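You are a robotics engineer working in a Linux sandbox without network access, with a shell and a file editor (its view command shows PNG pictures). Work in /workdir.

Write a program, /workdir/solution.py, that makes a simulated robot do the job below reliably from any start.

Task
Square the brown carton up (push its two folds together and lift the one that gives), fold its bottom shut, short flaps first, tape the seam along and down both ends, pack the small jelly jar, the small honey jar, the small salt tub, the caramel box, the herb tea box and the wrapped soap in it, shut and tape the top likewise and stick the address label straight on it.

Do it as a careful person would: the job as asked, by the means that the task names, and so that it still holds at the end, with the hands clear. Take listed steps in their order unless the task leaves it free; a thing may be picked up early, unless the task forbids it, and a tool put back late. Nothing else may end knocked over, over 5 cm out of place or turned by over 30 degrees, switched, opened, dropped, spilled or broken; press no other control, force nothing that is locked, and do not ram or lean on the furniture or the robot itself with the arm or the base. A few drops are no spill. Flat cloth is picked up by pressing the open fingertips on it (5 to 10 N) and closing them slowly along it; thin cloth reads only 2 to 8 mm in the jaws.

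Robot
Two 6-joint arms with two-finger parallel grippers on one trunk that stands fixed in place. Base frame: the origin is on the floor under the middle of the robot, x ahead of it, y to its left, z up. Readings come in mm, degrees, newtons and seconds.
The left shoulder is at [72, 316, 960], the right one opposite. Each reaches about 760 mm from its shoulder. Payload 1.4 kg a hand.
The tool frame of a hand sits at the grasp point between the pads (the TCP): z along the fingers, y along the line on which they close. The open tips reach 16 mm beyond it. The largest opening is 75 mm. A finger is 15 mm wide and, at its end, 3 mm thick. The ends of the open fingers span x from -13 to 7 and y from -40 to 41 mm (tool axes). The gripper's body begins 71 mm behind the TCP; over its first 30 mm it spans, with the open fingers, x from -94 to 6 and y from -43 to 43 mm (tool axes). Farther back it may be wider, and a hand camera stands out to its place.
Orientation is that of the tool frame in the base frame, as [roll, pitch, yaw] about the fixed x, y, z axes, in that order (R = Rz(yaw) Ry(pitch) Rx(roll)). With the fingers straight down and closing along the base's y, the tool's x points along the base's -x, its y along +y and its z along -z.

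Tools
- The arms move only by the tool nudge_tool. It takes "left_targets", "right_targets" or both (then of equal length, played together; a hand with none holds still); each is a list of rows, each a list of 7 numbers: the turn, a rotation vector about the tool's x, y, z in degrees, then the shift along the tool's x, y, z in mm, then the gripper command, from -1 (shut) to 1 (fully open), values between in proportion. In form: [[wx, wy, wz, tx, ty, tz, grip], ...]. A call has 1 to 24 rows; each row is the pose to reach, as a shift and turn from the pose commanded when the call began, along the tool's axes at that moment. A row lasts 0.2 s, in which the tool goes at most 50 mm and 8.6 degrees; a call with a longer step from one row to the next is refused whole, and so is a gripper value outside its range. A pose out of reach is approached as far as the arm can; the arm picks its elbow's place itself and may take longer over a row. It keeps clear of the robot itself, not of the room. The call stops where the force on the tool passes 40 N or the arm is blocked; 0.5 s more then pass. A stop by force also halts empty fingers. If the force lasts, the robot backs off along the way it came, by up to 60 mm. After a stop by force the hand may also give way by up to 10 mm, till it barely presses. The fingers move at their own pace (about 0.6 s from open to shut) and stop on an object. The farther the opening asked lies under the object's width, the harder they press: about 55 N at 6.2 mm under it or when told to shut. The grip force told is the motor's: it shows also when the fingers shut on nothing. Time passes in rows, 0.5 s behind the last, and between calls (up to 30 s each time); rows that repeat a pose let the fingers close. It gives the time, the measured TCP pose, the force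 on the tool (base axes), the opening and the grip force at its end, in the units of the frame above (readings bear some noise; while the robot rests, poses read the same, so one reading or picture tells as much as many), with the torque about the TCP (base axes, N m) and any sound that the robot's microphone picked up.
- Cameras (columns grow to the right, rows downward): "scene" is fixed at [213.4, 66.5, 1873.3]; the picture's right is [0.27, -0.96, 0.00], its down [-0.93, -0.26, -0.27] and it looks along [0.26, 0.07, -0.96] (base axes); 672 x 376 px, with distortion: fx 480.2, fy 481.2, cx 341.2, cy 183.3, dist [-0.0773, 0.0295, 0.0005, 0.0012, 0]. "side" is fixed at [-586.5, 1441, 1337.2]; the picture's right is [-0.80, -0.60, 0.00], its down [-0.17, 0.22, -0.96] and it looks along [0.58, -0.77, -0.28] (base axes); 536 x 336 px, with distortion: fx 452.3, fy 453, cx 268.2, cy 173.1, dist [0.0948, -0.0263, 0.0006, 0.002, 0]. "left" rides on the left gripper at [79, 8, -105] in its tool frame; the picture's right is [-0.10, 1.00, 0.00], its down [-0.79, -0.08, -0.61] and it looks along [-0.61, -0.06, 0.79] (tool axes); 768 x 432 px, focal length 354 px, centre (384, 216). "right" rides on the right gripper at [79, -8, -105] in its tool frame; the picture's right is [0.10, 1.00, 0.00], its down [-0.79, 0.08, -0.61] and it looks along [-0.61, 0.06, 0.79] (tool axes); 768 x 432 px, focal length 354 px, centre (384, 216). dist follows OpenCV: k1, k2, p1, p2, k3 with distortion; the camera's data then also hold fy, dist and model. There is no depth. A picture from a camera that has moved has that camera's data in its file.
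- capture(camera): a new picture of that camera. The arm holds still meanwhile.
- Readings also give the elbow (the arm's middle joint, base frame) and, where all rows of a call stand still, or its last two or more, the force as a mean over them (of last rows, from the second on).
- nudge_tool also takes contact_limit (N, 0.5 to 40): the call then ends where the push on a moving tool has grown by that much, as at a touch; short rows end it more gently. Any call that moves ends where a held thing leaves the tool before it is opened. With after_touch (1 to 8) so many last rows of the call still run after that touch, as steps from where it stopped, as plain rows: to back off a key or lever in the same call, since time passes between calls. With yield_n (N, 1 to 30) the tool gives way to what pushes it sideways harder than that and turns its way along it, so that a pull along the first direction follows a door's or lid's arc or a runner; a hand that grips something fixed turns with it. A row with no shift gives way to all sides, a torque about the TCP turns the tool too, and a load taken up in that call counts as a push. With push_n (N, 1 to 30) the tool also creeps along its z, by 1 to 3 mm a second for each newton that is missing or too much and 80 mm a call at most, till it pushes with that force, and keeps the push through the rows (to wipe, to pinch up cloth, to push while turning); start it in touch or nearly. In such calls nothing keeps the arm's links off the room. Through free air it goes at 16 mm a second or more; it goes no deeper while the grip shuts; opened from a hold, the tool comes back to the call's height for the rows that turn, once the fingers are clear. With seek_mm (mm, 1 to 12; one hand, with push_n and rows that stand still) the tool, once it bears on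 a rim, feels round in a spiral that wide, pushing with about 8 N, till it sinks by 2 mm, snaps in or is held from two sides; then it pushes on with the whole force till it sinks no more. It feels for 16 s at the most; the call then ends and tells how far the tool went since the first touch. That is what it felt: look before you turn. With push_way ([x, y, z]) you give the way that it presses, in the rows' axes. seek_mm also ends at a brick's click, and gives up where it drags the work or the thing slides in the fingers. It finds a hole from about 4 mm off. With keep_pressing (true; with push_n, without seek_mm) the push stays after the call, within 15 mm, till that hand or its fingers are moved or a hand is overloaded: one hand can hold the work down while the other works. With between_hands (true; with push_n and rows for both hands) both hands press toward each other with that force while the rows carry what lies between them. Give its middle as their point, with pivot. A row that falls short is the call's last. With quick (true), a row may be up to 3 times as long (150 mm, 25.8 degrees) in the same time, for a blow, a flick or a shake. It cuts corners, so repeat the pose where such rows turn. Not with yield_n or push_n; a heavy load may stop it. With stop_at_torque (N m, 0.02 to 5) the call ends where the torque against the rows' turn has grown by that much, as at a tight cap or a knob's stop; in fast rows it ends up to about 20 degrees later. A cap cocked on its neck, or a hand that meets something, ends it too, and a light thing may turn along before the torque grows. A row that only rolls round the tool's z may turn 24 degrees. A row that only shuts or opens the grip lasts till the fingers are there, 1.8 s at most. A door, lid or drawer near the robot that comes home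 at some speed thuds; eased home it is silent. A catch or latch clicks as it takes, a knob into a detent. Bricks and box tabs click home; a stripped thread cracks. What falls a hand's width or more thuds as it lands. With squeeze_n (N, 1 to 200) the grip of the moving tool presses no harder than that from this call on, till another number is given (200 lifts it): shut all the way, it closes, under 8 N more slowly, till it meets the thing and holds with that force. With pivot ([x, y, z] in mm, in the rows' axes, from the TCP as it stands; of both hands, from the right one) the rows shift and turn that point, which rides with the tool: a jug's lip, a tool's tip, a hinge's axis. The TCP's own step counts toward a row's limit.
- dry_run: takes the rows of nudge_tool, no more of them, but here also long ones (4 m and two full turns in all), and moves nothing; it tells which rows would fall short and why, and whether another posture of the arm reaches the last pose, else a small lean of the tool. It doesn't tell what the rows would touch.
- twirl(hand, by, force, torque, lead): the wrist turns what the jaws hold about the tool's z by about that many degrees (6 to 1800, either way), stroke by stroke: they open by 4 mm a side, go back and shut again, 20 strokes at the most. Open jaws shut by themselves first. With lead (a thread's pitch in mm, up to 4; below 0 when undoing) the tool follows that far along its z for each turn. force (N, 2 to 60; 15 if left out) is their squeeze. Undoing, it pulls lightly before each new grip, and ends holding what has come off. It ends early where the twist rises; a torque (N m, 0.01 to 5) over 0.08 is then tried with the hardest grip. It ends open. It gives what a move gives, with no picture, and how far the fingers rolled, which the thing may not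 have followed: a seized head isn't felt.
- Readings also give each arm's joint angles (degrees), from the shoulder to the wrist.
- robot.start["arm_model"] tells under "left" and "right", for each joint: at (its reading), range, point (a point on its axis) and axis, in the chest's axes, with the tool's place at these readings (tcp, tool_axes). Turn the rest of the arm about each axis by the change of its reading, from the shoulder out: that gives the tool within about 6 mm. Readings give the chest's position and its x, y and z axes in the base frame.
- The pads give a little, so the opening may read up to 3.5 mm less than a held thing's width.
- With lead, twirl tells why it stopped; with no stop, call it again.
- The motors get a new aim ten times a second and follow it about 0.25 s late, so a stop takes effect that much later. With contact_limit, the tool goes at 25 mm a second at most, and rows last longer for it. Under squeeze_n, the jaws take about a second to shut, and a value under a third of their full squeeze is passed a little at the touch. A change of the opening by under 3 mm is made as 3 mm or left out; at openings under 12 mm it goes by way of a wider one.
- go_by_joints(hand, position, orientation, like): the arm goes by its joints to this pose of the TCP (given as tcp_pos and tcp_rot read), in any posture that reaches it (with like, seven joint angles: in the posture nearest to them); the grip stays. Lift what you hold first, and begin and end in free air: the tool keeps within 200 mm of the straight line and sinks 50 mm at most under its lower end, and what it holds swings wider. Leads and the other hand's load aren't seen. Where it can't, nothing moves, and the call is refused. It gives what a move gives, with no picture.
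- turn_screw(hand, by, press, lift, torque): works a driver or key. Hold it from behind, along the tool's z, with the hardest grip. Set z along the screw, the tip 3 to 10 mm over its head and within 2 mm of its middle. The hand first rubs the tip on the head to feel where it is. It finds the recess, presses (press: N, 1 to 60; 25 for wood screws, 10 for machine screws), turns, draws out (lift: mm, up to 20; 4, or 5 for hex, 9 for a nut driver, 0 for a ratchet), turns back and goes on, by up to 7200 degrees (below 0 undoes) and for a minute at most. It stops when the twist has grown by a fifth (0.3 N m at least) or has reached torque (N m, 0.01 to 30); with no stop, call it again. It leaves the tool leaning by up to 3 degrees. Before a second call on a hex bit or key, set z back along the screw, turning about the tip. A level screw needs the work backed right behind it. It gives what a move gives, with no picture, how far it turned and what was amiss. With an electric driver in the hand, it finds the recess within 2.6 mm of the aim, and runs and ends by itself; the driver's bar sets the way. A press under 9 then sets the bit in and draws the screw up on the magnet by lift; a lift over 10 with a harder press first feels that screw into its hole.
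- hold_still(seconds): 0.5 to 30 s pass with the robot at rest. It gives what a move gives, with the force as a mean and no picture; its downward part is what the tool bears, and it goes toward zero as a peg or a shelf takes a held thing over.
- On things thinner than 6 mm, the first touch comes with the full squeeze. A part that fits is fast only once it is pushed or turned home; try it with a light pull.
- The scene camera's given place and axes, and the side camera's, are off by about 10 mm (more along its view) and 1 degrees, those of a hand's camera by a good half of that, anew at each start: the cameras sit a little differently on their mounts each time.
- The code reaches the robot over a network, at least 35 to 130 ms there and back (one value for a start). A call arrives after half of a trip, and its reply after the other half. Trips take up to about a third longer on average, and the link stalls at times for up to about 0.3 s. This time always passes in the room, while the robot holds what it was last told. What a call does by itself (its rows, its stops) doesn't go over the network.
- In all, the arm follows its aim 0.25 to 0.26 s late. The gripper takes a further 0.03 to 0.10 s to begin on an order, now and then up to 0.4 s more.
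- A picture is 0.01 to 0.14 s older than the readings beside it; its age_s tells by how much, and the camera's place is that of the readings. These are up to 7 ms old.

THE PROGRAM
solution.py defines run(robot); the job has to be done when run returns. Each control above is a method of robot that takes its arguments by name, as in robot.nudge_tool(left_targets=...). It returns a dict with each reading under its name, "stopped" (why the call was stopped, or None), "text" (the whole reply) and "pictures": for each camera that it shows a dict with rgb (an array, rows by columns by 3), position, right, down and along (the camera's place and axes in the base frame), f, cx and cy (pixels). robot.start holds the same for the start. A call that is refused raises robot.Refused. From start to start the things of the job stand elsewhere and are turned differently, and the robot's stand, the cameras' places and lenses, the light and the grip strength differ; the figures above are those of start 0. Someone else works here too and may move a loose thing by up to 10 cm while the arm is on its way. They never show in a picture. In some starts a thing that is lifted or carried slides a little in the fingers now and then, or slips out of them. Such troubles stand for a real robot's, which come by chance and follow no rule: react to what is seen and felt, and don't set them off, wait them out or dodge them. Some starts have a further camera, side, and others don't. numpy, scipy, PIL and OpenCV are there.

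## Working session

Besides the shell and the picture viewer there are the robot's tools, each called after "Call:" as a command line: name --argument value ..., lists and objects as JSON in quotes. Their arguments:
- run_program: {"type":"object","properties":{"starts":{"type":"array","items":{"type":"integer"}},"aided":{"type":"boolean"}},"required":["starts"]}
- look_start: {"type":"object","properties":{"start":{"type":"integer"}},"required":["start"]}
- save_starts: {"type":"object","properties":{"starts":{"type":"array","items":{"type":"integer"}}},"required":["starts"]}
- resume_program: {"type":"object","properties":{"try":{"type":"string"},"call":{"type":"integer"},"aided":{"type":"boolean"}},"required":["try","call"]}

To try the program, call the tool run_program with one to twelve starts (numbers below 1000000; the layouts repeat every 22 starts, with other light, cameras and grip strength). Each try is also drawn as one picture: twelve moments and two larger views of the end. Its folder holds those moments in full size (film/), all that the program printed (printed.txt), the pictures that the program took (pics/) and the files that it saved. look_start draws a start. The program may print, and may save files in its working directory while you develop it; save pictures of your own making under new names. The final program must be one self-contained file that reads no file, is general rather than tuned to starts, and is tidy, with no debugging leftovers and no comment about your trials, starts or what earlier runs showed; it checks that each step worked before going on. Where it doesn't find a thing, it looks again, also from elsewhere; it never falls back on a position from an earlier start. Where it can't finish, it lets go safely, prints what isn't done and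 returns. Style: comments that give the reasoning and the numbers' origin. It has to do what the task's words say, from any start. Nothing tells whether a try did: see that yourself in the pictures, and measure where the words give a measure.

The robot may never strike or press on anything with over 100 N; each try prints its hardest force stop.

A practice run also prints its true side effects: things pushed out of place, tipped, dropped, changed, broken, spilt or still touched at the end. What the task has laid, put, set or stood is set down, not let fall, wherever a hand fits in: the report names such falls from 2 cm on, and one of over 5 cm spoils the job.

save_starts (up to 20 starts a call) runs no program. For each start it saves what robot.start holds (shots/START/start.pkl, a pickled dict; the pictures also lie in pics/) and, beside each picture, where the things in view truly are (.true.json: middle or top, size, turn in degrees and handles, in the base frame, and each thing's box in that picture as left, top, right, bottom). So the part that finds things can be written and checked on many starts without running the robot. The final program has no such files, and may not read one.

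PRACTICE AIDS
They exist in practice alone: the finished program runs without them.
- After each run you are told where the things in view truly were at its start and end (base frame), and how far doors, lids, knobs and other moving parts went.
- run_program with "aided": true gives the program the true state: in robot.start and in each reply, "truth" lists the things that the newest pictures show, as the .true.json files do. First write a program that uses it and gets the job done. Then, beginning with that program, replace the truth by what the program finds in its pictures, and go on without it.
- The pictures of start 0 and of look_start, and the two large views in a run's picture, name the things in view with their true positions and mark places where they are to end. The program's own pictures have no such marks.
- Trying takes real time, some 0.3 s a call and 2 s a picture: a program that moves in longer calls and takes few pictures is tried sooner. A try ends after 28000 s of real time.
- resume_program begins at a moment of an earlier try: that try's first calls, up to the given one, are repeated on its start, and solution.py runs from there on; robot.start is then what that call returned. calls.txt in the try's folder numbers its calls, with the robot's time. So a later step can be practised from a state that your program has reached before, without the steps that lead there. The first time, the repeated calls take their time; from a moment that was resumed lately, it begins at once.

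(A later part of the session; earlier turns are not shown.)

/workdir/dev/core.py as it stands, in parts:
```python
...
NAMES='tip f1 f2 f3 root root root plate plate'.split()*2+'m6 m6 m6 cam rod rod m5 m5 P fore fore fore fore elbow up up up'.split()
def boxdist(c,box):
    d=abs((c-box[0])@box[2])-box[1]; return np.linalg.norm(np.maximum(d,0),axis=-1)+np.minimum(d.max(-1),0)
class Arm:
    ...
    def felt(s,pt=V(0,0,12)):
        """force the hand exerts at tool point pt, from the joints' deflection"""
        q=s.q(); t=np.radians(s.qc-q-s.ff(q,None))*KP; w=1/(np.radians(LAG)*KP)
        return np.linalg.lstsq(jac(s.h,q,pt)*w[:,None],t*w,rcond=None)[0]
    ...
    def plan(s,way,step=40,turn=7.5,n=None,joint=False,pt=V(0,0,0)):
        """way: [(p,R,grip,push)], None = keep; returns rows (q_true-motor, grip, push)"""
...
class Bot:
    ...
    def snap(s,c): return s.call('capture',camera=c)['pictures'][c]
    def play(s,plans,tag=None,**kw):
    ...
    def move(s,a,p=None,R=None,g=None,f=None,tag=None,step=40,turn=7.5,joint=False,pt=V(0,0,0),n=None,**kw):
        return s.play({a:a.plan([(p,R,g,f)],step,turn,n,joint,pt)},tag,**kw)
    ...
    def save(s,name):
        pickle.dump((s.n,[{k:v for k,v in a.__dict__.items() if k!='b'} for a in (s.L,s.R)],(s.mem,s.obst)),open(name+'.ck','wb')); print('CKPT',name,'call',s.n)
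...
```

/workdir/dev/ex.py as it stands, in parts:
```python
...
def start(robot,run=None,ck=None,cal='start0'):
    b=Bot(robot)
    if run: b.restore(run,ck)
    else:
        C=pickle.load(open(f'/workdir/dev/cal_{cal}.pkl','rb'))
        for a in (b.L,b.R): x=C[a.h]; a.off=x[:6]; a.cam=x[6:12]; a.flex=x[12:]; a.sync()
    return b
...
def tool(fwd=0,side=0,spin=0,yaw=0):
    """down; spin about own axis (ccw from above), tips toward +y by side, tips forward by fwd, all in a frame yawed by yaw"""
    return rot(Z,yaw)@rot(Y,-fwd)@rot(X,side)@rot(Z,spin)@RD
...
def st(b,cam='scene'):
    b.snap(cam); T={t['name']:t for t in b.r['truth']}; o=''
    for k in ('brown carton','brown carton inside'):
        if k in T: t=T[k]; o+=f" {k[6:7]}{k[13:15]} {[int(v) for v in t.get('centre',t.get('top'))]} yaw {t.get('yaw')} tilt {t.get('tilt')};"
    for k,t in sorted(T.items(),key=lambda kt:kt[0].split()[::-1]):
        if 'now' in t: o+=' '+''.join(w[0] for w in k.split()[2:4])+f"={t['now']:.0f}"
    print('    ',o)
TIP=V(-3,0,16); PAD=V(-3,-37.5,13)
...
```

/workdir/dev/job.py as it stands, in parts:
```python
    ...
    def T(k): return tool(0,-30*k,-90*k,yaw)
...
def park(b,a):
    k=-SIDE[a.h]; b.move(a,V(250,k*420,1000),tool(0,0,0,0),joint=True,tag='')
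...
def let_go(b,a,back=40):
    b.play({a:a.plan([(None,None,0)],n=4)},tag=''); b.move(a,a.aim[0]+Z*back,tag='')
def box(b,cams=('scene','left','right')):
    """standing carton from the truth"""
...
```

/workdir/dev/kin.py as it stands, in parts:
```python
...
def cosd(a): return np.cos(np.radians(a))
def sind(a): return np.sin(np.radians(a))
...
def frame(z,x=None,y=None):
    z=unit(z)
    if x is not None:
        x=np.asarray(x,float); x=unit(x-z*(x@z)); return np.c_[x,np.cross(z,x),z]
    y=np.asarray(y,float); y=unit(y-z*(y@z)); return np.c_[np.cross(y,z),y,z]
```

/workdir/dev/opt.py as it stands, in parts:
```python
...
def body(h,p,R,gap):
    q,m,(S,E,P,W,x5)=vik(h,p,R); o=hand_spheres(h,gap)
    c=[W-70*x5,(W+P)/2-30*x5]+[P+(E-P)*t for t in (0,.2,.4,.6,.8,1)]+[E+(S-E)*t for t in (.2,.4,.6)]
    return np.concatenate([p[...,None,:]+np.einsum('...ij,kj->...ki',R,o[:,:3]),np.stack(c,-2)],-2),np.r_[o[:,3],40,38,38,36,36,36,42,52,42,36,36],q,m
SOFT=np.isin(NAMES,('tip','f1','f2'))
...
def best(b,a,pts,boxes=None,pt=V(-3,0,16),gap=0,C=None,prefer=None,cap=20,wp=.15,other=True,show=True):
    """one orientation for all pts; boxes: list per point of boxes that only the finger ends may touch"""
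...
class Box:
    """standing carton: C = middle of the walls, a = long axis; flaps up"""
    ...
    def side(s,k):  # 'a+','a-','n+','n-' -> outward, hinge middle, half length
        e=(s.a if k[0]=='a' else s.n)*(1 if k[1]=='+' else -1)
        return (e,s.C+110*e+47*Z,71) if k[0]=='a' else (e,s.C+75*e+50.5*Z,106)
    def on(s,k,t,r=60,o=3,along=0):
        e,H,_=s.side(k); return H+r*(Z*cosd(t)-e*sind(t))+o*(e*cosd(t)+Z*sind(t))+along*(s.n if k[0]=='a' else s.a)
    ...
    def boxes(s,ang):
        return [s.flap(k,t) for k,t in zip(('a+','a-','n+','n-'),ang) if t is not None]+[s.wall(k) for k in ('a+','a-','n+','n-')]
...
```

View /workdir/v/a.png

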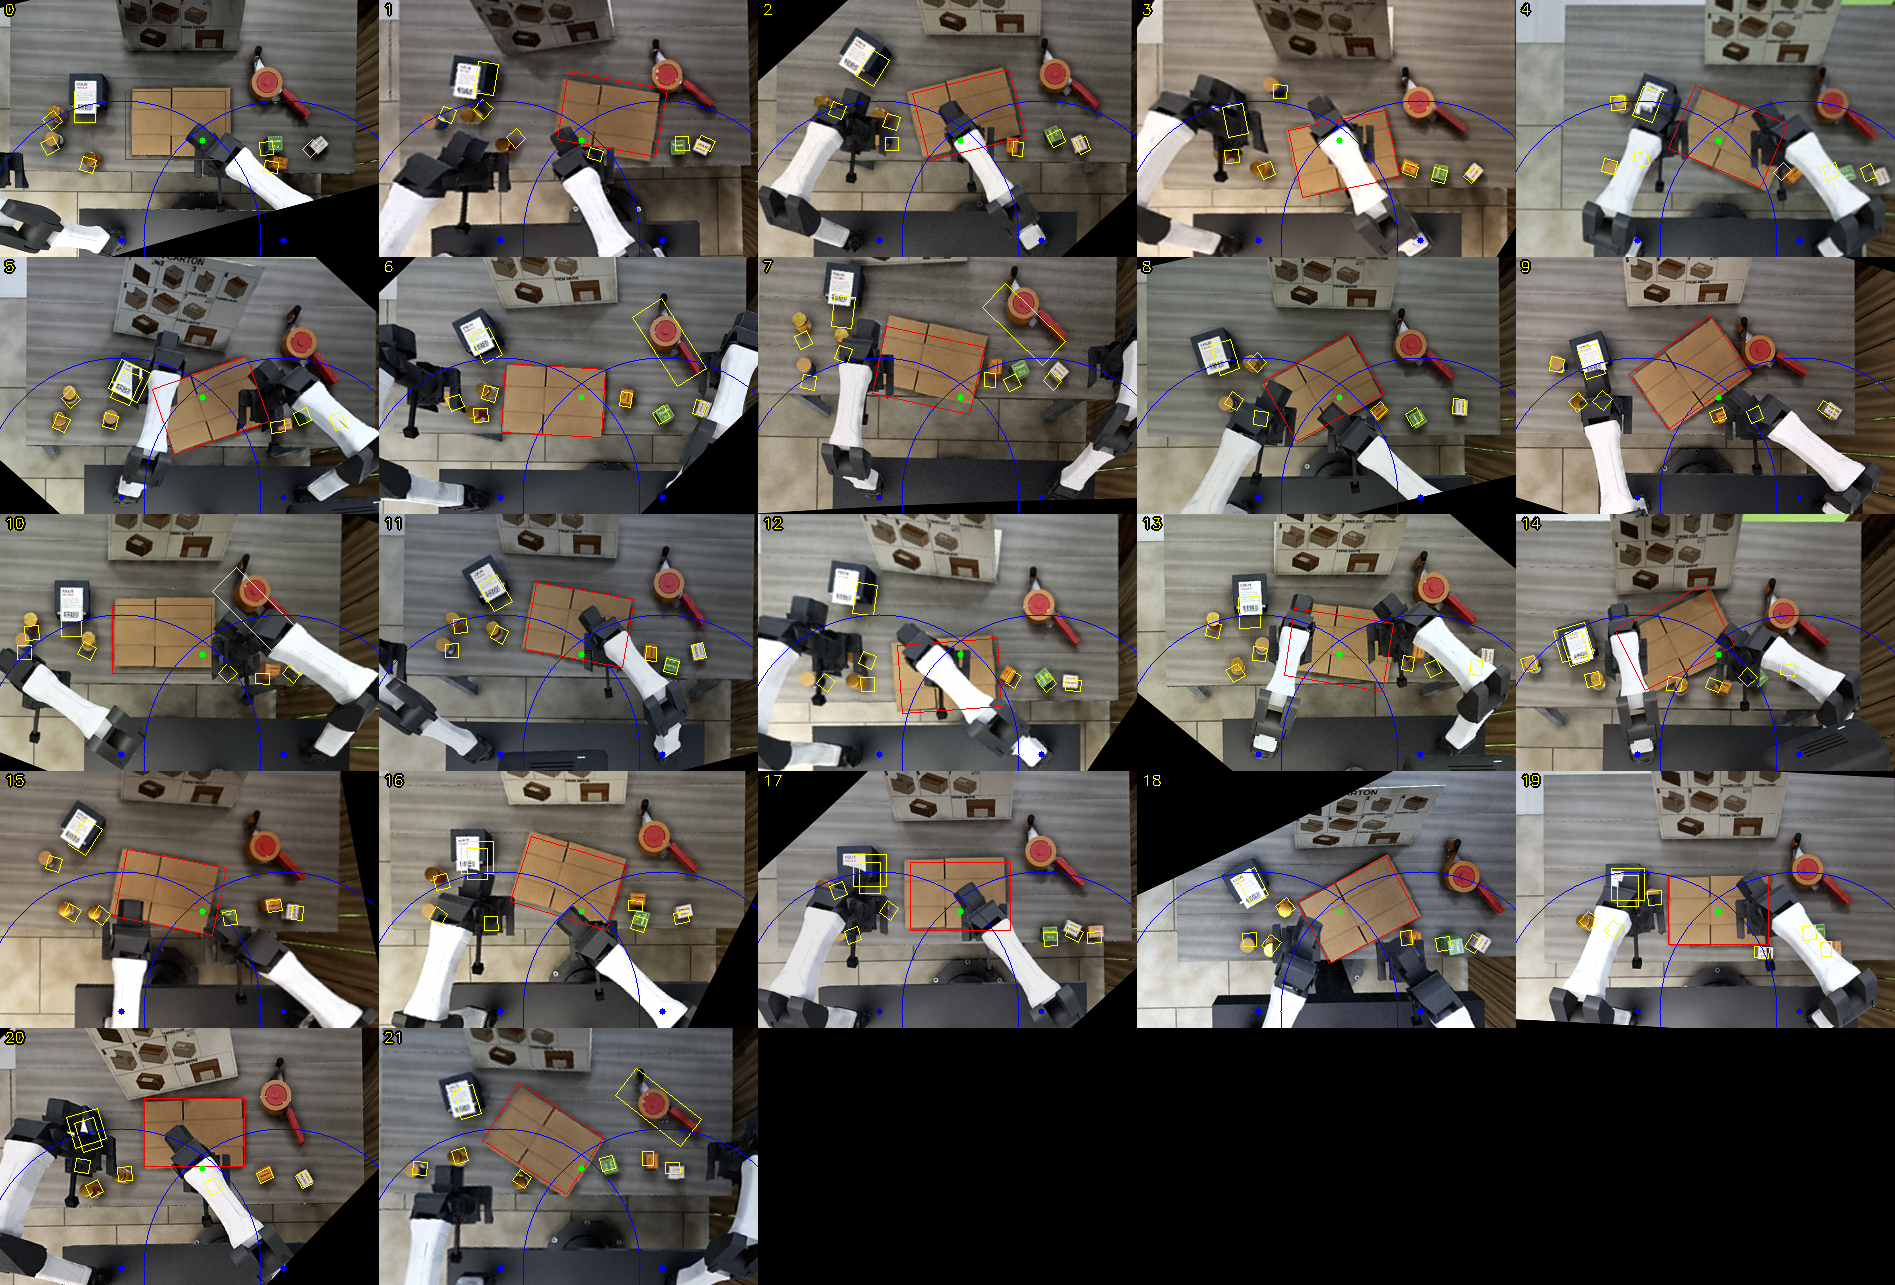

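```bash
cd /workdir; cat >> dev/job.py <<'E'
def normal(B,k,t): e=B.side(k)[0]; return -(e*cosd(t)+Z*sind(t))
def angs(keys,t,rest):
    return [t if k in keys else r for k,r in zip(('a+','a-','n+','n-'),rest)]
def fold2(b,B,keys,top,f,rest,r=55,along=(0,0),g=-1):
    L,R=b.L,b.R; ts=(0,45,90,top); T={}
    for a,k,al in zip((L,R),keys,along):
        e=B.side(k)[0]; b.obst['half']=(B.C-e*(200-3)+Z*150,V(200,300,300),np.c_[e,np.cross(Z,e),Z])
        T[a]=best(b,a,[B.on(k,0,100,30,al)]+[B.on(k,t,r,3,al) for t in ts],[B.boxes(angs(keys,t,rest)) for t in (0,)+ts],prefer=-Z,other=None,gap=(g+1)*37.5); del b.obst['half']
    A=list(zip((L,R),keys,along))
    b.play({a:a.plan([(B.on(k,0,100,30,al),T[a],g)],pt=TIP,joint=True) for a,k,al in A},tag='')
    b.play({a:a.plan([(B.on(k,0,r,20,al),)],pt=TIP,n=2) for a,k,al in A},tag='')
    def go(t0,t1,f,tag='',o=3):
        b.play({a:sum([[a.plan([(B.on(k,t,r,o,al),None,None,normal(B,k,t)*f*min(1,(t+10)/40))],pt=TIP,n=1)[0]] for t in np.linspace(t0,t1,int(abs(t1-t0)/10)+1)],[]) for a,k,al in A},tag=tag)
    return go
E
cat > solution.py <<'E'
import sys; sys.path.insert(0,'/workdir/dev')
from job import *
def run(robot):
    b=start(robot,'031_start17','sq'); L,R=b.L,b.R
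    let_go(b,R,45); B=box(b)
    go=fold2(b,B,('a+','a-'),120,4,(0,0,0,0))
    go(0,60,4,None); st(b); go(60,110,4.5,None); st(b); go(110,50,0); 
    b.play({a:a.plan([(a.aim[0]+Z*70,)]) for a in (L,R)},tag=''); st(b); b.save('short')
    B=box(b)
    go=fold2(b,B,('n+','n-'),100,5,(73,73,0,0))
    go(0,30,5,None); st(b); go(30,60,6,None); st(b); go(60,90,7,None); st(b); b.save('long'); b.snap('left'); b.snap('right')
E
```

```text
(no output)
```

Call:
resume_program --try "runs/031_start17" --call 72 --aided true

```text
start 17: the program ran to its end; ended at 153 s after 24 calls; force stops 0; side effects: parcel is still touched; parcel back is still touched; parcel back bottom is still touched; parcel front bottom is still touched; picture: runs/035_start17/film.png
truly, at the start (base frame, mm): brown carton middle [485.0, 75.0, 722.0], turned -90.0 degrees; small jelly jar middle [433.0, 266.0, 751.0], turned -35.0 degrees; brown carton inside top [440.0, 75.0, 798.0], turned -90.0 degrees; small honey jar middle [507.0, 452.0, 751.0], turned -70.0 degrees; small salt tub middle [341.0, 399.0, 750.0], turned 109.0 degrees; caramel box middle [333.0, -496.0, 750.0], turned 93.0 degrees; herb tea box middle [327.0, -334.0, 752.0], turned -88.0 degrees; wrapped soap middle [347.0, -421.0, 737.0], turned 63.0 degrees; address label middle [555.0, 335.0, 795.0], turned -90.0 degrees; brown carton back bottom flap middle [396.0, -75.0, 731.0], turned to 0.0 degrees (shut 90.0, open 0.0); brown carton left bottom flap middle [400.0, 110.0, 728.0], turned to 0.0 degrees (shut 90.0, open 0.0); brown carton front bottom flap middle [396.0, 75.0, 722.0], turned to 0.0 degrees (shut 90.0, open 0.0); brown carton back wall middle [485.0, -75.0, 731.0], turned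 to 178.0 degrees (shut 90.0, open 0.0); brown carton left wall middle [485.0, 110.0, 728.0], turned to 2.0 degrees (shut 90.0, open 0.0); label feeder middle [581.0, 335.0, 757.0], turned -90.0 degrees; brown carton back top flap middle [574.0, -75.0, 731.0], turned to 0.0 degrees (shut 90.0, open 0.0)
truly, at the end (base frame, mm): brown carton middle [369.0, 23.0, 845.0], turned -141.0 degrees; small jelly jar middle [335.0, 551.0, 751.0], turned -34.0 degrees; brown carton inside top [418.0, -36.0, 890.0], turned -141.0 degrees; small honey jar middle [507.0, 452.0, 751.0], turned -70.0 degrees; small salt tub middle [341.0, 399.0, 750.0], turned 109.0 degrees; caramel box middle [333.0, -496.0, 750.0], turned 93.0 degrees; herb tea box middle [327.0, -334.0, 752.0], turned -88.0 degrees; wrapped soap middle [347.0, -421.0, 737.0], turned 63.0 degrees; address label middle [555.0, 335.0, 795.0], turned -90.0 degrees; brown carton back bottom flap middle [467.0, -94.0, 934.0], turned to 1.8 degrees (shut 90.0, open 0.0); brown carton front bottom flap middle [371.0, 22.0, 934.0], turned to 2.5 degrees (shut 90.0, open 0.0); brown carton back wall middle [467.0, -95.0, 845.0], turned to 89.7 degrees (shut 90.0, open 0.0); brown carton right bottom flap middle [357.0, -86.0, 912.0], turned to 59.1 degrees (shut 90.0, open 0.0); brown carton left bottom flap middle [505.0, 34.0, 930.0], turned to 0.9 degrees (shut 90.0, open 0.0); brown carton front top flap middle [365.0, 29.0, 757.0], turned to -10.4 degrees (shut 90.0, open 0.0); brown carton back top flap middle [462.0, -89.0, 757.0], turned to 11.6 degrees (shut 90.0, open 0.0)
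truly, parts that move: brown carton back bottom flap turns from 90 (shut) to 0 (open) degrees: 0 at the start, -2.2 to 8.5 on the way, 1.8 at the end; brown carton left bottom flap turns from 90 (shut) to 0 (open) degrees: 0 at the start, 0 to 12.8 on the way, 0.9 at the end; brown carton front bottom flap turns from 90 (shut) to 0 (open) degrees: 0 at the start, 0 to 4.6 on the way, 2.5 at the end; brown carton back wall turns from 90 (shut) to 0 (open) degrees: 178 at the start, 88.1 to 178 on the way, 89.7 at the end; brown carton left wall turns from 90 (shut) to 0 (open) degrees: 2 at the start, 2 to 91.9 on the way, 91.9 at the end; brown carton back top flap turns from 90 (shut) to 0 (open) degrees: 0 at the start, 0 to 11.6 on the way, 11.6 at the end; brown carton right bottom flap turns from 90 (shut) to 0 (open) degrees: -1.2 at the start, -1.2 to 117.1 on the way, 59.1 at the end; brown carton right wall turns from 90 (shut) to 0 (open) degrees: 89.5 at the start, 85.7 to 91.9 on the way, 90.2 at the end
     box [438.   9. 846.] 35.0 89.5
  best l tilt 50 az -67 cam -118 clear -40 4/half/fore marg 15
  best r tilt 40 az 23 cam -148 clear 13 4/1/root marg 45
#78 l p[508 69 954] err[23 14 19] 6deg felt[-1.5 -7.3 -7.6] gap 0.0
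#78 r p[365 -40 930] err[-10 -8 -4] 3deg felt[ 5  2.9 -6.5] gap 0.0
      c [389, 59, 846] yaw -141.0 tilt 90; cin [438, -1, 891] yaw -141.0 tilt None; bb=-2 fb=0 lb=13 rb=57 bw=94 lw=86 rw=86
#80 l p[517 60 958] err[37 9 69] 12deg felt[ 3.6 -7.8 -13 ] gap 0.0
#80 r p[379 -34 883] err[-1 -6 -4] 1deg felt[-0.5 -0.1 -5.4] gap 0.0
      c [392, 54, 846] yaw -142.0 tilt 90; cin [439, -7, 891] yaw -142.0 tilt None; bb=-2 fb=2 lb=11 rb=116 bw=93 lw=87 rw=87
      c [354, 33, 846] yaw -141.0 tilt 90; cin [403, -26, 891] yaw -141.0 tilt None; bb=-2 fb=2 lb=1 rb=59 bw=93 lw=87 rw=87
CKPT short call 84
     box [398. -28. 846.] 39.0 87.2
  best l tilt 40 az -67 cam 53 clear 14 3/half/tip marg 43
  best r tilt 60 az 90 cam -153 clear -4 4/1/root marg 16
#89 l p[350 43 935] err[-15 20 -22] 6deg felt[ 4.2 -5.7 -1.8] gap 0.0
#89 r p[447 -96 951] err[ 20 -15 -1] 5deg felt[-4.7 9 -4.8] gap 0.0
      c [360, 34, 846] yaw -143.0 tilt 90; cin [406, -27, 891] yaw -143.0 tilt None; bb=8 fb=2 lb=1 rb=59 bw=88 lw=92 rw=92
#91 l p[350 41 914] err[-27 34 -24] 11deg felt[ 7.5 -9.4 -10.3] gap 0.0
#91 r p[456 -95 927] err[ 42 -30 -6] 12deg felt[-5.7 11.7 -6.8] gap 0.0
      c [361, 33, 846] yaw -141.0 tilt 90; cin [409, -26, 891] yaw -141.0 tilt None; bb=6 fb=5 lb=1 rb=59 ft=-1 bw=90 rw=90
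#93 l p[357 32 906] err[-26 32 -5] 9deg felt[ 11.1 -12.9 -23.7] gap 0.0
#93 r p[475 -96 903] err[ 66 -38 -3] 18deg felt[-6.6 10.7 -8.6] gap 0.0
      c [369, 24, 845] yaw -141.0 tilt 90; cin [418, -36, 890] yaw -141.0 tilt None; bb=2 fb=2 lb=1 rb=59 bt=12 ft=-10 bw=90
CKPT long call 94
```

```bash
cd /workdir; cat >> dev/job.py <<'E'
def tip_angle(a,B,k):
    e,H,_=B.side(k); v=a.p+a.R@TIP-H; return np.degrees(np.arctan2(-v@e,v[2])),np.hypot(v@e,v[2])
def fold(b,a,B,k,top,f,rest,r=60,al=0,fmax=12,T=None,log=False):
    ts=(0,45,90,top); t=rest[('a+','a-','n+','n-').index(k)]
    if T is None: T=best(b,a,[B.on(k,0,100,30,al)]+[B.on(k,t,r,3,al) for t in ts],[B.boxes(angs((k,),t,rest)) for t in (0,)+ts],prefer=-Z)
    b.play({a:a.plan([(B.on(k,t,105,30,al),T,-1)],pt=TIP,joint=True)+a.plan([(B.on(k,t,r,20,al),T,-1)],pt=TIP,n=1)*2},tag='')
    for i in range(9):
        t1=min(top,t+40)
        b.play({a:[a.plan([(B.on(k,u,r,3,al),None,None,normal(B,k,u)*f*min(1,(u+10)/40))],pt=TIP,n=1)[0] for u in np.linspace(t,t1,5)[1:]]},tag='')
        m,rr=tip_angle(a,B,k); print(f'   fold {k} aim {t1:.0f} at {m:.0f} r {rr:.0f} f {f} felt',a.felt(TIP))
        if log: st(b)
        if m>top-8: return True
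        if m<t1-10: f=min(fmax,f+1.5)
        t=max(0,m)
def unfold(b,a,B,k,t0,r=60,al=0):
    b.play({a:[a.plan([(B.on(k,u,rr,o,al),None,None,0*X)],pt=TIP,n=1)[0] for u,rr,o in((t0-15,r,3),(90,r,3),(70,r,8),(60,r,35),(60,r+10,75))]},tag='')
def hold_flap(b,a,B,k,rest,al=0):
    e,H,_=B.side(k); p=B.on(k,0,62,0,al); w=np.cross(Z,e)
    C=np.array([frame(-Z*cosd(t)+w*sind(t),y=s*e) for t in range(-50,51,10) for s in (1,-1)])
    T=best(b,a,[p+Z*45,p],[B.boxes(angs((k,),None,rest))]*2,pt=0*X,gap=40,C=C,prefer=-Z)
    b.move(a,p+Z*55,T,0.1,joint=True,tag=''); b.move(a,p,step=20,tag=''); b.play({a:a.plan([(None,None,-1)],n=3)})
E
cat > solution.py <<'E'
import sys; sys.path.insert(0,'/workdir/dev')
from job import *
def run(robot):
    b=start(robot,'031_start17','sq'); L,R=b.L,b.R
    B=box(b)
    fold(b,L,B,'a+',118,4.5,(0,0,0,0),r=57); unfold(b,L,B,'a+',118)
    hold_flap(b,L,B,'n+',(73,0,0,0),al=30); let_go(b,R,45); st(b)
    fold(b,R,B,'a-',118,4.5,(73,0,0,0),r=57); unfold(b,R,B,'a-',118); st(b); b.save('short'); B=box(b)
    fold(b,R,B,'n-',100,6,(73,73,0,0),r=63,log=True); b.save('long1'); b.snap('left'); b.snap('right')
E
```

```text
(no output)
```

Call:
resume_program --try "runs/031_start17" --call 72 --aided true

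```text
start 17: the program ran to its end; ended at 158 s after 29 calls; force stops 0; side effects: parcel front bottom is still touched; parcel back bottom is still touched; picture: runs/036_start17/film.png
truly, at the start (base frame, mm): brown carton middle [485.0, 75.0, 722.0], turned -90.0 degrees; small jelly jar middle [433.0, 266.0, 751.0], turned -35.0 degrees; brown carton inside top [440.0, 75.0, 798.0], turned -90.0 degrees; small honey jar middle [507.0, 452.0, 751.0], turned -70.0 degrees; small salt tub middle [341.0, 399.0, 750.0], turned 109.0 degrees; caramel box middle [333.0, -496.0, 750.0], turned 93.0 degrees; herb tea box middle [327.0, -334.0, 752.0], turned -88.0 degrees; wrapped soap middle [347.0, -421.0, 737.0], turned 63.0 degrees; address label middle [555.0, 335.0, 795.0], turned -90.0 degrees; brown carton back bottom flap middle [396.0, -75.0, 731.0], turned to 0.0 degrees (shut 90.0, open 0.0); brown carton left bottom flap middle [400.0, 110.0, 728.0], turned to 0.0 degrees (shut 90.0, open 0.0); brown carton front bottom flap middle [396.0, 75.0, 722.0], turned to 0.0 degrees (shut 90.0, open 0.0); brown carton back wall middle [485.0, -75.0, 731.0], turned to 178.0 degrees (shut 90.0, open 0.0); brown carton left wall middle [485.0, 110.0, 728.0], turned to 2.0 degrees (shut 90.0, open 0.0); label feeder middle [581.0, 335.0, 757.0], turned -90.0 degrees; brown carton back top flap middle [574.0, -75.0, 731.0], turned to 0.0 degrees (shut 90.0, open 0.0)
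truly, at the end (base frame, mm): brown carton middle [371.0, 92.0, 848.0], turned -147.0 degrees; small jelly jar middle [335.0, 551.0, 751.0], turned -34.0 degrees; brown carton inside top [413.0, 27.0, 892.0], turned -147.0 degrees; small honey jar middle [507.0, 452.0, 751.0], turned -70.0 degrees; small salt tub middle [341.0, 399.0, 750.0], turned 109.0 degrees; caramel box middle [333.0, -496.0, 750.0], turned 93.0 degrees; herb tea box middle [327.0, -334.0, 752.0], turned -88.0 degrees; wrapped soap middle [347.0, -421.0, 737.0], turned 63.0 degrees; address label middle [555.0, 335.0, 795.0], turned -90.0 degrees; brown carton back bottom flap middle [450.0, -33.0, 935.0], turned to 9.6 degrees (shut 90.0, open 0.0); brown carton front bottom flap middle [374.0, 88.0, 937.0], turned to 6.5 degrees (shut 90.0, open 0.0); brown carton back wall middle [453.0, -38.0, 846.0], turned to 90.6 degrees (shut 90.0, open 0.0); brown carton left bottom flap middle [476.0, 68.0, 907.0], turned to 70.1 degrees (shut 90.0, open 0.0); brown carton right bottom flap middle [320.0, -33.0, 932.0], turned to 2.3 degrees (shut 90.0, open 0.0); brown carton left wall middle [506.0, 88.0, 847.0], turned to 89.4 degrees (shut 90.0, open 0.0); brown carton back top flap middle [453.0, -38.0, 758.0], turned to -2.9 degrees (shut 90.0, open 0.0)
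truly, parts that move: brown carton back bottom flap turns from 90 (shut) to 0 (open) degrees: 0 at the start, -4.2 to 10.1 on the way, 9.6 at the end; brown carton left bottom flap turns from 90 (shut) to 0 (open) degrees: 0 at the start, 0 to 134.8 on the way, 70.1 at the end; brown carton front bottom flap turns from 90 (shut) to 0 (open) degrees: 0 at the start, -1.5 to 6.5 on the way, 6.5 at the end; brown carton back wall turns from 90 (shut) to 0 (open) degrees: 178 at the start, 87 to 178 on the way, 90.6 at the end; brown carton left wall turns from 90 (shut) to 0 (open) degrees: 2 at the start, 2 to 93.9 on the way, 89.4 at the end; brown carton back top flap turns from 90 (shut) to 0 (open) degrees: 0 at the start, -2.9 to 0 on the way, -2.9 at the end; brown carton right bottom flap turns from 90 (shut) to 0 (open) degrees: -1.2 at the start, -1.4 to 15.3 on the way, 2.3 at the end; brown carton right wall turns from 90 (shut) to 0 (open) degrees: 89.5 at the start, 88.7 to 93.9 on the way, 89.4 at the end
     box [428.   1. 848.] 33.0 89.5
  best l tilt 30 az -22 cam 101 clear 15 4/2/rod marg 16
   fold a+ aim 40 at 34 r 52 f 4.5 felt [-4.2 -2.5 -0.7]
   fold a+ aim 74 at 59 r 48 f 4.5 felt [-3.1 -1.8 -3.4]
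   fold a+ aim 99 at 96 r 45 f 6.0 felt [-0.3 -1.1 -6.1]
   fold a+ aim 118 at 124 r 49 f 6.0 felt [ 2.5 -0.2 -7.3]
  best l tilt 30 az 33 cam -147 clear 20  marg 12
#82 l p[411 82 959] err[-2 2 -2] 1deg felt[ 0.2 -0.5 1.3] gap 2.6
      c [385, 63, 848] yaw -147.0 tilt 91; cin [427, -2, 892] yaw -147.0 tilt None; bb=-0 fb=1 lb=69 rb=-1 bw=87 lw=93 rw=93
  best r tilt 40 az 45 cam -135 clear 13 4/1/root marg 47
   fold a- aim 40 at 34 r 39 f 4.5 felt [ 3.3  2.2 -0.9]
   fold a- aim 74 at 103 r 19 f 4.5 felt [ 5.2  4.3 -6.8]
   fold a- aim 118 at 115 r 30 f 4.5 felt [  9.1   9.1 -24.2]
      c [393, 62, 851] yaw -145.0 tilt 91; cin [438, -1, 894] yaw -145.0 tilt None; bb=-1 fb=-2 lb=69 rb=2 bw=87 lw=93 rw=93
CKPT short call 91
     box [439.   3. 851.] 35.0 92.8
  best r tilt 40 az 68 cam -122 clear 7 3/arm/m5 marg 27
  CLEAR 92 {'arms': (-1.0, ['m5', 'plate'])}
   fold n- aim 40 at 37 r 54 f 6 felt [-2.5  5.  -3.9]
      c [375, 87, 849] yaw -147.0 tilt 91; cin [417, 22, 892] yaw -147.0 tilt None; bb=10 fb=5 lb=70 rb=2 bw=91 lw=89 rw=89
  CLEAR 95 {'arms': (10.0, ['m5', 'm5'])}
   fold n- aim 77 at 61 r 38 f 6 felt [-1.   6.5 -9.6]
      c [372, 91, 849] yaw -147.0 tilt 91; cin [414, 26, 892] yaw -147.0 tilt None; bb=9 fb=6 lb=70 rb=2 bw=91 lw=89 rw=89
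   fold n- aim 100 at 99 r 25 f 7.5 felt [  0.5   5.9 -13.3]
      c [371, 92, 848] yaw -147.0 tilt 91; cin [413, 27, 892] yaw -147.0 tilt None; bb=10 fb=6 lb=70 rb=2 bt=-3 bw=91 lw=89
CKPT long1 call 99
```

```bash
cd /workdir
cat >> dev/opt.py <<'E'
def score(b,a,P,R,gaps,boxes,other=None,cap=20):
    """P[N,K,3] TCP, R[N,K,3,3] -> clear, margin, who, spheres"""
    N,K=P.shape[:2]; clear=np.full(N,float(cap)); marg=np.full(N,99.); who=np.full(N,'',object); S=[]
    for i in range(K):
        c,r,q,m=body(a.h,P[:,i],R[:,i],gaps[i]); q=q-a.off; S.append(c)
        marg=np.minimum(marg,np.minimum(m,np.minimum(q-QLO,QHI-q).min(-1)))
        D={k:boxdist(c,v)-r for k,v in b.obst.items()}; D['table']=np.where(SOFT,99,c[...,2]-r-720)
        for j,v in enumerate(boxes[i]): D[j]=np.where(SOFT,99,boxdist(c,v)-r)
        if other: D['arm']=(np.linalg.norm(c[:,:,None]-other[0],axis=-1)-other[1]).min(-1)-r
        for k,d in D.items():
            w=d.min(-1)<clear; clear[w]=d.min(-1)[w]; who[w]=[f'{i}/{k}/{NAMES[j]}' for j in d.argmin(-1)[w]]
    return clear,marg,who,(np.stack(S,1),r)
def pair(sl,sr,bl=0,br=0,top=25):
    """best pair of candidates for both arms"""
    v=[s[0]+np.minimum(s[1],12)-100*(s[1]<3)+x for s,x in((sl,bl),(sr,br))]; I,J=[np.argsort(-x)[:top] for x in v]; o=[]
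    for i in I:
        d=(np.linalg.norm(sl[3][0][i][None,:,:,None]-sr[3][0][J][:,:,None],axis=-1)-sl[3][1][:,None]-sr[3][1]).min((1,2,3))
        o+=[(v[0][i]+v[1][j]+2*min(x,25),i,j,x) for j,x in zip(J,d)]
    _,i,j,d=max(o); print(f'  pair arms {d:.0f}',[(round(s[0][k]),round(s[1][k]),s[2][k]) for s,k in((sl,i),(sr,j))]); return i,j
E
cat > dev/fold.py <<'E'
from job import *
def astride(B,kl,end,th,be,sg):
    e=B.side(kl)[0]; i=-B.side(end)[0]
    return frame((e*sind(th)-Z*cosd(th))*cosd(be)+i*sind(be),y=sg*(e*cosd(th)+Z*sind(th)))
SWEEP=((-25,95,0),(-22,52,0),(35,48,36),(55,25,65),(58,-2,92))
def sweep_pt(B,kl,end,d,h,s=28):
    e=B.side(kl)[0]; o,H,_=B.side(end); return H-o*d+Z*h+e*(75-s)
def twist_pt(B,kl,end,t,d=58):
    return B.on(kl,t,8,0)+B.side(end)[0]*(110-d)
def plan_sweep(b,B,kl='n-',T1=52):
    C=[(th,be,sg) for th in(10,20,30) for be in range(-40,50,10) for sg in(1,-1)]; S=[]
    for a,end in((b.L,'a+'),(b.R,'a-')):
        P=[];Rs=[]
        for th,be,sg in C:
            R=astride(B,kl,end,th,be,sg); R1=astride(B,kl,end,T1,be,sg)
            P.append([sweep_pt(B,kl,end,d,h)-R@V(-3,-sg*39,16) for d,h,t in SWEEP]+[twist_pt(B,kl,end,T1)-R1@TIP]); Rs.append([R]*5+[R1])
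        bx=[B.boxes(angs(('a+','a-'),t,angs((kl,),None,(0,0,0,0)))) for d,h,t in SWEEP+((0,0,92),)]
        S.append(score(b,a,np.array(P),np.array(Rs),[75]*5+[4],bx))
    bias=-.1*np.array([c[0]+abs(c[1]) for c in C]); i,j=pair(*S,bias,bias); print('  sweep',C[i],C[j]); return C[i],C[j]
def sweep(b,B,kl='n-',T1=52,tau=.27):
    cl,cr=plan_sweep(b,B,kl,T1); A=[(b.L,'a+',cl),(b.R,'a-',cr)]
    def go(steps,tag='',**k):
        pl={}
        for a,end,(th,be,sg) in A:
            way=[]
            for d,h,f in steps:
                t=np.degrees(np.arctan2(max(d,0),h)); way.append((sweep_pt(B,kl,end,d,h),astride(B,kl,end,th,be,sg),1,normal(B,end,t)*f))
            pl[a]=a.plan(way,pt=V(-3,-sg*39,16),**k)
        b.play(pl,tag=tag)
    def at():
        o=[]
        for a,end,(th,be,sg) in A:
            e,H,_=B.side(end); v=a.p+a.R@V(-3,-sg*39,16)-H; o.append(V(-v@e,v[2],75-v@B.side(kl)[0]))
        print('   at',*o); return o
    go([(-25,95,0)],joint=True); go([(-22,52,0)],n=3); at()
    go([(0,52,1),(18,50,tau/.05),(35,48,tau/.058)],n=2); at(); st(b)
    go([(55,25,tau/.058),(58,-2,tau/.058)],n=3); at(); st(b); b.snap('left'); b.snap('right'); b.save('swept')
    pl={}
    for a,end,(th,be,sg) in A:
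        pl[a]=[]; p0=sweep_pt(B,kl,end,58,-2); R1=astride(B,kl,end,T1,be,sg); p1=twist_pt(B,kl,end,T1)-sg*R1[:,1]*3.5
        for u in np.linspace(0,1,9)[1:]:
            gap=75*(1-u); pl[a]+=a.plan([(p0+(p1-p0)*min(1,1.3*u),astride(B,kl,end,th+(T1-th)*u,be,sg),gap/37.5-1,-Z*4*(1-u))],pt=V(-3,-sg*(max(gap,4)/2+1.5),16),n=1)
    b.play(pl); st(b); b.save('twisted')
    return A
if __name__=='__main__':
    class F: pass
    b=F(); b.obst={'mount':(V(42,0,872),V(140,430,38),np.eye(3))}
    for h in SIDE: a=F(); a.h=h; a.off=0; setattr(b,h[0].upper(),a)
    for C,A in((V(428,0,847),33),(V(500,0,847),33),(V(500,60,847),50),(V(480,0,847),90),(V(480,0,777),90),(V(500,0,777),33)):
        print(C,A); plan_sweep(b,Box(C,A))
E
cd dev; time python3 fold.py
```

```text
[428.   0. 847.] 33
  pair arms -19 [(0, 6, '5/2/m6'), (4, 37, '5/2/m6')]
  sweep (30, -30, -1) (30, 40, -1)
[500.   0. 847.] 33
  pair arms -10 [(1, -65, '5/2/m6'), (4, 43, '5/2/m6')]
  sweep (30, -10, 1) (10, 40, -1)
[500.  60. 847.] 50
  pair arms -54 [(-18, 6, '5/1/plate'), (-1, 14, '5/2/m6')]
  sweep (30, -40, 1) (20, 20, -1)
[480.   0. 847.] 90
  pair arms 41 [(4, 13, '5/2/cam'), (4, 13, '5/2/cam')]
  sweep (20, 30, -1) (20, 30, 1)
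[480.   0. 777.] 90
  pair arms 41 [(4, 12, '5/2/cam'), (4, 12, '5/2/cam')]
  sweep (10, 30, -1) (10, 30, 1)
[500.   0. 777.] 33
  pair arms -45 [(-6, 3, '3/1/root'), (4, 43, '5/2/m6')]
  sweep (30, -30, 1) (10, 40, -1)
real	0m2.713s
user	0m2.019s
sys	0m0.423s
```

```bash
cd /workdir; cat >> dev/fold.py <<'E'
def swing(b,B,C1,az1=90,tau=35):
    """right hand holds a-: re-tilt in the flap's plane, turn the carton to az1"""
    R=b.R; g=V(-110,0,107); T=tool(tau,0,0,-90)
    def pose(C,A,up=0): F=rot(Z,A); return C+F@g+Z*up,F@T
    b.play({R:R.plan([(None,None,-.3)],n=2)},tag=''); b.move(R,*pose(B.C,B.az),tag=''); b.play({R:R.plan([(None,None,-1)],n=3)},tag='')
    R.load=(1.2,T.T@-g)
    b.play({R:R.plan([pose(B.C+(C1-B.C)*t,B.az+(az1-B.az)*t,12) for t in (0,.33,.66,1)],turn=6)},tag=''); R.load=None
    b.move(R,*pose(C1,az1),n=2)
E
sed -i 's/^if __name__.*/def offline():/' dev/fold.py
cat > solution.py <<'E'
import sys; sys.path.insert(0,'/workdir/dev')
from fold import *
def run(robot):
    b=start(robot,'031_start17','sq'); L,R=b.L,b.R
    B=box(b); park(b,L)
    swing(b,B,V(460,0,847)); let_go(b,R,45); B=box(b); b.save('y90')
    sweep(b,B)
E
```

```text
(no output)
```

Call:
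resume_program --try "runs/031_start17" --call 72 --aided true

```text
start 17: the program ran to its end; ended at 143 s after 20 calls; force stops 0; side effects: parcel front bottom is still touched; picture: runs/037_start17/film.png
truly, at the start (base frame, mm): brown carton middle [485.0, 75.0, 722.0], turned -90.0 degrees; small jelly jar middle [433.0, 266.0, 751.0], turned -35.0 degrees; brown carton inside top [440.0, 75.0, 798.0], turned -90.0 degrees; small honey jar middle [507.0, 452.0, 751.0], turned -70.0 degrees; small salt tub middle [341.0, 399.0, 750.0], turned 109.0 degrees; caramel box middle [333.0, -496.0, 750.0], turned 93.0 degrees; herb tea box middle [327.0, -334.0, 752.0], turned -88.0 degrees; wrapped soap middle [347.0, -421.0, 737.0], turned 63.0 degrees; address label middle [555.0, 335.0, 795.0], turned -90.0 degrees; brown carton back bottom flap middle [396.0, -75.0, 731.0], turned to 0.0 degrees (shut 90.0, open 0.0); brown carton left bottom flap middle [400.0, 110.0, 728.0], turned to 0.0 degrees (shut 90.0, open 0.0); brown carton front bottom flap middle [396.0, 75.0, 722.0], turned to 0.0 degrees (shut 90.0, open 0.0); brown carton back wall middle [485.0, -75.0, 731.0], turned to 178.0 degrees (shut 90.0, open 0.0); brown carton left wall middle [485.0, 110.0, 728.0], turned to 2.0 degrees (shut 90.0, open 0.0); label feeder middle [581.0, 335.0, 757.0], turned -90.0 degrees; brown carton back top flap middle [574.0, -75.0, 731.0], turned to 0.0 degrees (shut 90.0, open 0.0)
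truly, at the end (base frame, mm): brown carton middle [361.0, 46.0, 846.0], turned -104.0 degrees; small jelly jar middle [335.0, 551.0, 751.0], turned -34.0 degrees; brown carton inside top [435.0, 28.0, 893.0], turned -104.0 degrees; small honey jar middle [507.0, 452.0, 751.0], turned -70.0 degrees; small salt tub middle [341.0, 399.0, 750.0], turned 109.0 degrees; caramel box middle [333.0, -496.0, 750.0], turned 93.0 degrees; herb tea box middle [327.0, -334.0, 752.0], turned -88.0 degrees; wrapped soap middle [347.0, -421.0, 737.0], turned 63.0 degrees; address label middle [555.0, 335.0, 795.0], turned -90.0 degrees; brown carton front bottom flap middle [359.0, 46.0, 935.0], turned to -0.6 degrees (shut 90.0, open 0.0); brown carton left bottom flap middle [459.0, 134.0, 933.0], turned to -0.0 degrees (shut 90.0, open 0.0); brown carton back bottom flap middle [506.0, 5.0, 939.0], turned to 1.3 degrees (shut 90.0, open 0.0); brown carton right bottom flap middle [407.0, -83.0, 933.0], turned to 0.3 degrees (shut 90.0, open 0.0); brown carton left wall middle [461.0, 133.0, 848.0], turned to 87.7 degrees (shut 90.0, open 0.0); brown carton back wall middle [509.0, 4.0, 850.0], turned to 92.3 degrees (shut 90.0, open 0.0); brown carton right wall middle [409.0, -84.0, 848.0], turned to 87.7 degrees (shut 90.0, open 0.0)
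truly, parts that move: brown carton back bottom flap turns from 90 (shut) to 0 (open) degrees: 0 at the start, -1 to 1.5 on the way, 1.3 at the end; brown carton left bottom flap turns from 90 (shut) to 0 (open) degrees: 0 at the start, 0 to 0 on the way, -0 at the end; brown carton front bottom flap turns from 90 (shut) to 0 (open) degrees: 0 at the start, -0.6 to 1 on the way, -0.6 at the end; brown carton back wall turns from 90 (shut) to 0 (open) degrees: 178 at the start, 90 to 178 on the way, 92.3 at the end; brown carton left wall turns from 90 (shut) to 0 (open) degrees: 2 at the start, 2 to 87.8 on the way, 87.7 at the end; brown carton back top flap turns from 90 (shut) to 0 (open) degrees: 0 at the start, 0 to 0 on the way, 0 at the end; brown carton right bottom flap turns from 90 (shut) to 0 (open) degrees: -1.2 at the start, -5.3 to 0.3 on the way, 0.3 at the end; brown carton right wall turns from 90 (shut) to 0 (open) degrees: 89.5 at the start, 87.7 to 90 on the way, 87.7 at the end
ort by 43.0 mm and 6.0 degrees)
  SHORT 83 right row 12 (row 12: the arm would meet the other arm; short by 12.0 mm and 7.0 degrees)
  LIMIT right -19 [ 38.1  36.5  76.1  50.4  52.9 137.1]
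  CLEAR 83 {'arms': (-42.0, ['m6', 'm5'])}
  TEXT ['stops so far: 2', 'stopped in row 3 (left hand): the arm was blocked (hand on the other arm); the commanded pose is now the measured one']
   at [235.1 102.4 108.4] [ 25.9 104.3  48.2]
  LIMIT right -17 [ 35.8  34.   80.   50.7  52.2 134.3]
  LIMIT right -14 [ 33.8  32.3  83.1  50.8  51.5 131.9]
  LIMIT right -12 [ 31.8  30.8  85.7  51.1  51.  129.5]
  CLEAR 84 {'arms': (-63.0, ['m6', 'm5'])}
  TEXT ['stops so far: 2']
  SHORT 85 left  row 1 (row 1: the arm would meet the other arm; short by 4.0 mm and 1.0 degrees)
   at [216.9  96.  112.1] [27.9 99.  44.2]
      c [361, 46, 846] yaw -104.0 tilt 89; cin [435, 28, 893] yaw -104.0 tilt None; bb=1 fb=0 lb=-0 rb=0 bw=92 lw=88 rw=88
  LIMIT right -9 [ 29.4  30.6  91.3  47.6  50.3 126.5]
  LIMIT right -8 [ 29.   32.6  94.8  42.5  50.2 126.1]
  CLEAR 86 {'arms': (-36.0, ['m6', 'cam'])}
  TEXT ['stops so far: 2']
  SHORT 87 left  row 1 (row 1: the arm would meet the other arm; short by 22.0 mm and 4.0 degrees)
   at [212.1  93.  112.4] [28.5 95.8 41.8]
      c [359, 47, 846] yaw -104.0 tilt 87; cin [432, 29, 894] yaw -104.0 tilt None; bb=1 fb=0 lb=-0 rb=0 bw=92 lw=88 rw=88
CKPT swept call 90
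  LIMIT left -4 [ 32.2  68.   23.6  88.5  38.  -42.8]
  LIMIT left -25 [ 31.4  73.9  15.1  97.   35.2 -44.6]
  LIMIT left -41 [ 30.5  76.   15.1 101.5  32.6 -47. ]
  LIMIT left -56 [ 29.9  78.   15.1 106.4  30.2 -49.8]
  LIMIT right -8 [ 28.2  35.8  88.9  50.   47.7 125.6]
  LIMIT right -7 [ 27.5  39.4  82.8  57.6  45.3 125. ]
  LIMIT right -6 [ 26.8  43.4  76.5  65.3  42.9 124.1]
  LIMIT right -5 [ 26.2  47.7  69.9  73.1  40.7 122.9]
  LIMIT right -4 [ 25.6  52.4  62.9  81.2  38.7 121.4]
  LIMIT right -2 [ 25.1  57.5  55.5  89.6  36.7 119.7]
  LIMIT right -7 [ 24.6  64.2  45.6  99.3  35.  117.5]
  LIMIT right -18 [ 24.2  71.9  33.3 110.5  33.4 115.1]
  CLEAR 90 {'arms': (-47.0, ['m6', 'cam'])}
  TEXT ['stops so far: 2']
  SHORT 91 left  row 1 (row 1: the arm would meet the other arm; short by 35.0 mm and 6.0 degrees)
#91 l p[ 464  84 1001] err[0 0 0] 0deg felt[0 0 0] gap 64.7
#91 r p[399 60 993] err[-14 18 83] 72deg felt[-22.1 -27  46.2] gap 65.7
      c [361, 46, 846] yaw -104.0 tilt 89; cin [435, 28, 893] yaw -104.0 tilt None; bb=1 fb=-1 lb=-0 rb=0 bw=92 lw=88 rw=88
CKPT twisted call 92
```

```bash
cd /workdir; head -24 runs/037_start17/printed.txt | cut -c1-200
```

```text
     box [428.   1. 848.] 33.0 89.5
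  LIMIT right -1 [ 49.1  29.1  72.3  93.8 123.  110.1]
#79 r p[ 457 -111 954] err[-3 -1 -0] 0deg felt[ 1.4 -0 -2.9] gap 2.6
     box [472.  -0. 846.] -88.0 88.0
CKPT y90 call 82
  pair arms -36 [(-1, -64, '5/2/m6'), (-42, -22, '5/2/m5')]
  sweep (10, -40, -1) (10, -40, -1)
  LIMIT left -16 [ 45.2  59.   15.1  77.   57.1 -30.8]
  LIMIT right -20 [ 38.4  36.   67.2  59.6  53.1 137.4]
  CLEAR 82 {'arms': (-58.0, ['m6', 'm5'])}
  TEXT ['stops so far: 1', 'stopped in row 12 (left hand): the arm was blocked (arm near the other arm); the commanded pose is now the measured one']
  SHORT 83 left  row 12 (row 12: the arm would meet the other arm; short by 43.0 mm and 6.0 degrees)
  SHORT 83 right row 12 (row 12: the arm would meet the other arm; short by 12.0 mm and 7.0 degrees)
  LIMIT right -19 [ 38.1  36.5  76.1  50.4  52.9 137.1]
  CLEAR 83 {'arms': (-42.0, ['m6', 'm5'])}
  TEXT ['stops so far: 2', 'stopped in row 3 (left hand): the arm was blocked (hand on the other arm); the commanded pose is now the measured one']
   at [235.1 102.4 108.4] [ 25.9 104.3  48.2]
  LIMIT right -17 [ 35.8  34.   80.   50.7  52.2 134.3]
  LIMIT right -14 [ 33.8  32.3  83.1  50.8  51.5 131.9]
  LIMIT right -12 [ 31.8  30.8  85.7  51.1  51.  129.5]
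  CLEAR 84 {'arms': (-63.0, ['m6', 'm5'])}
  TEXT ['stops so far: 2']
  SHORT 85 left  row 1 (row 1: the arm would meet the other arm; short by 4.0 mm and 1.0 degrees)
   at [216.9  96.  112.1] [27.9 99.  44.2]
```

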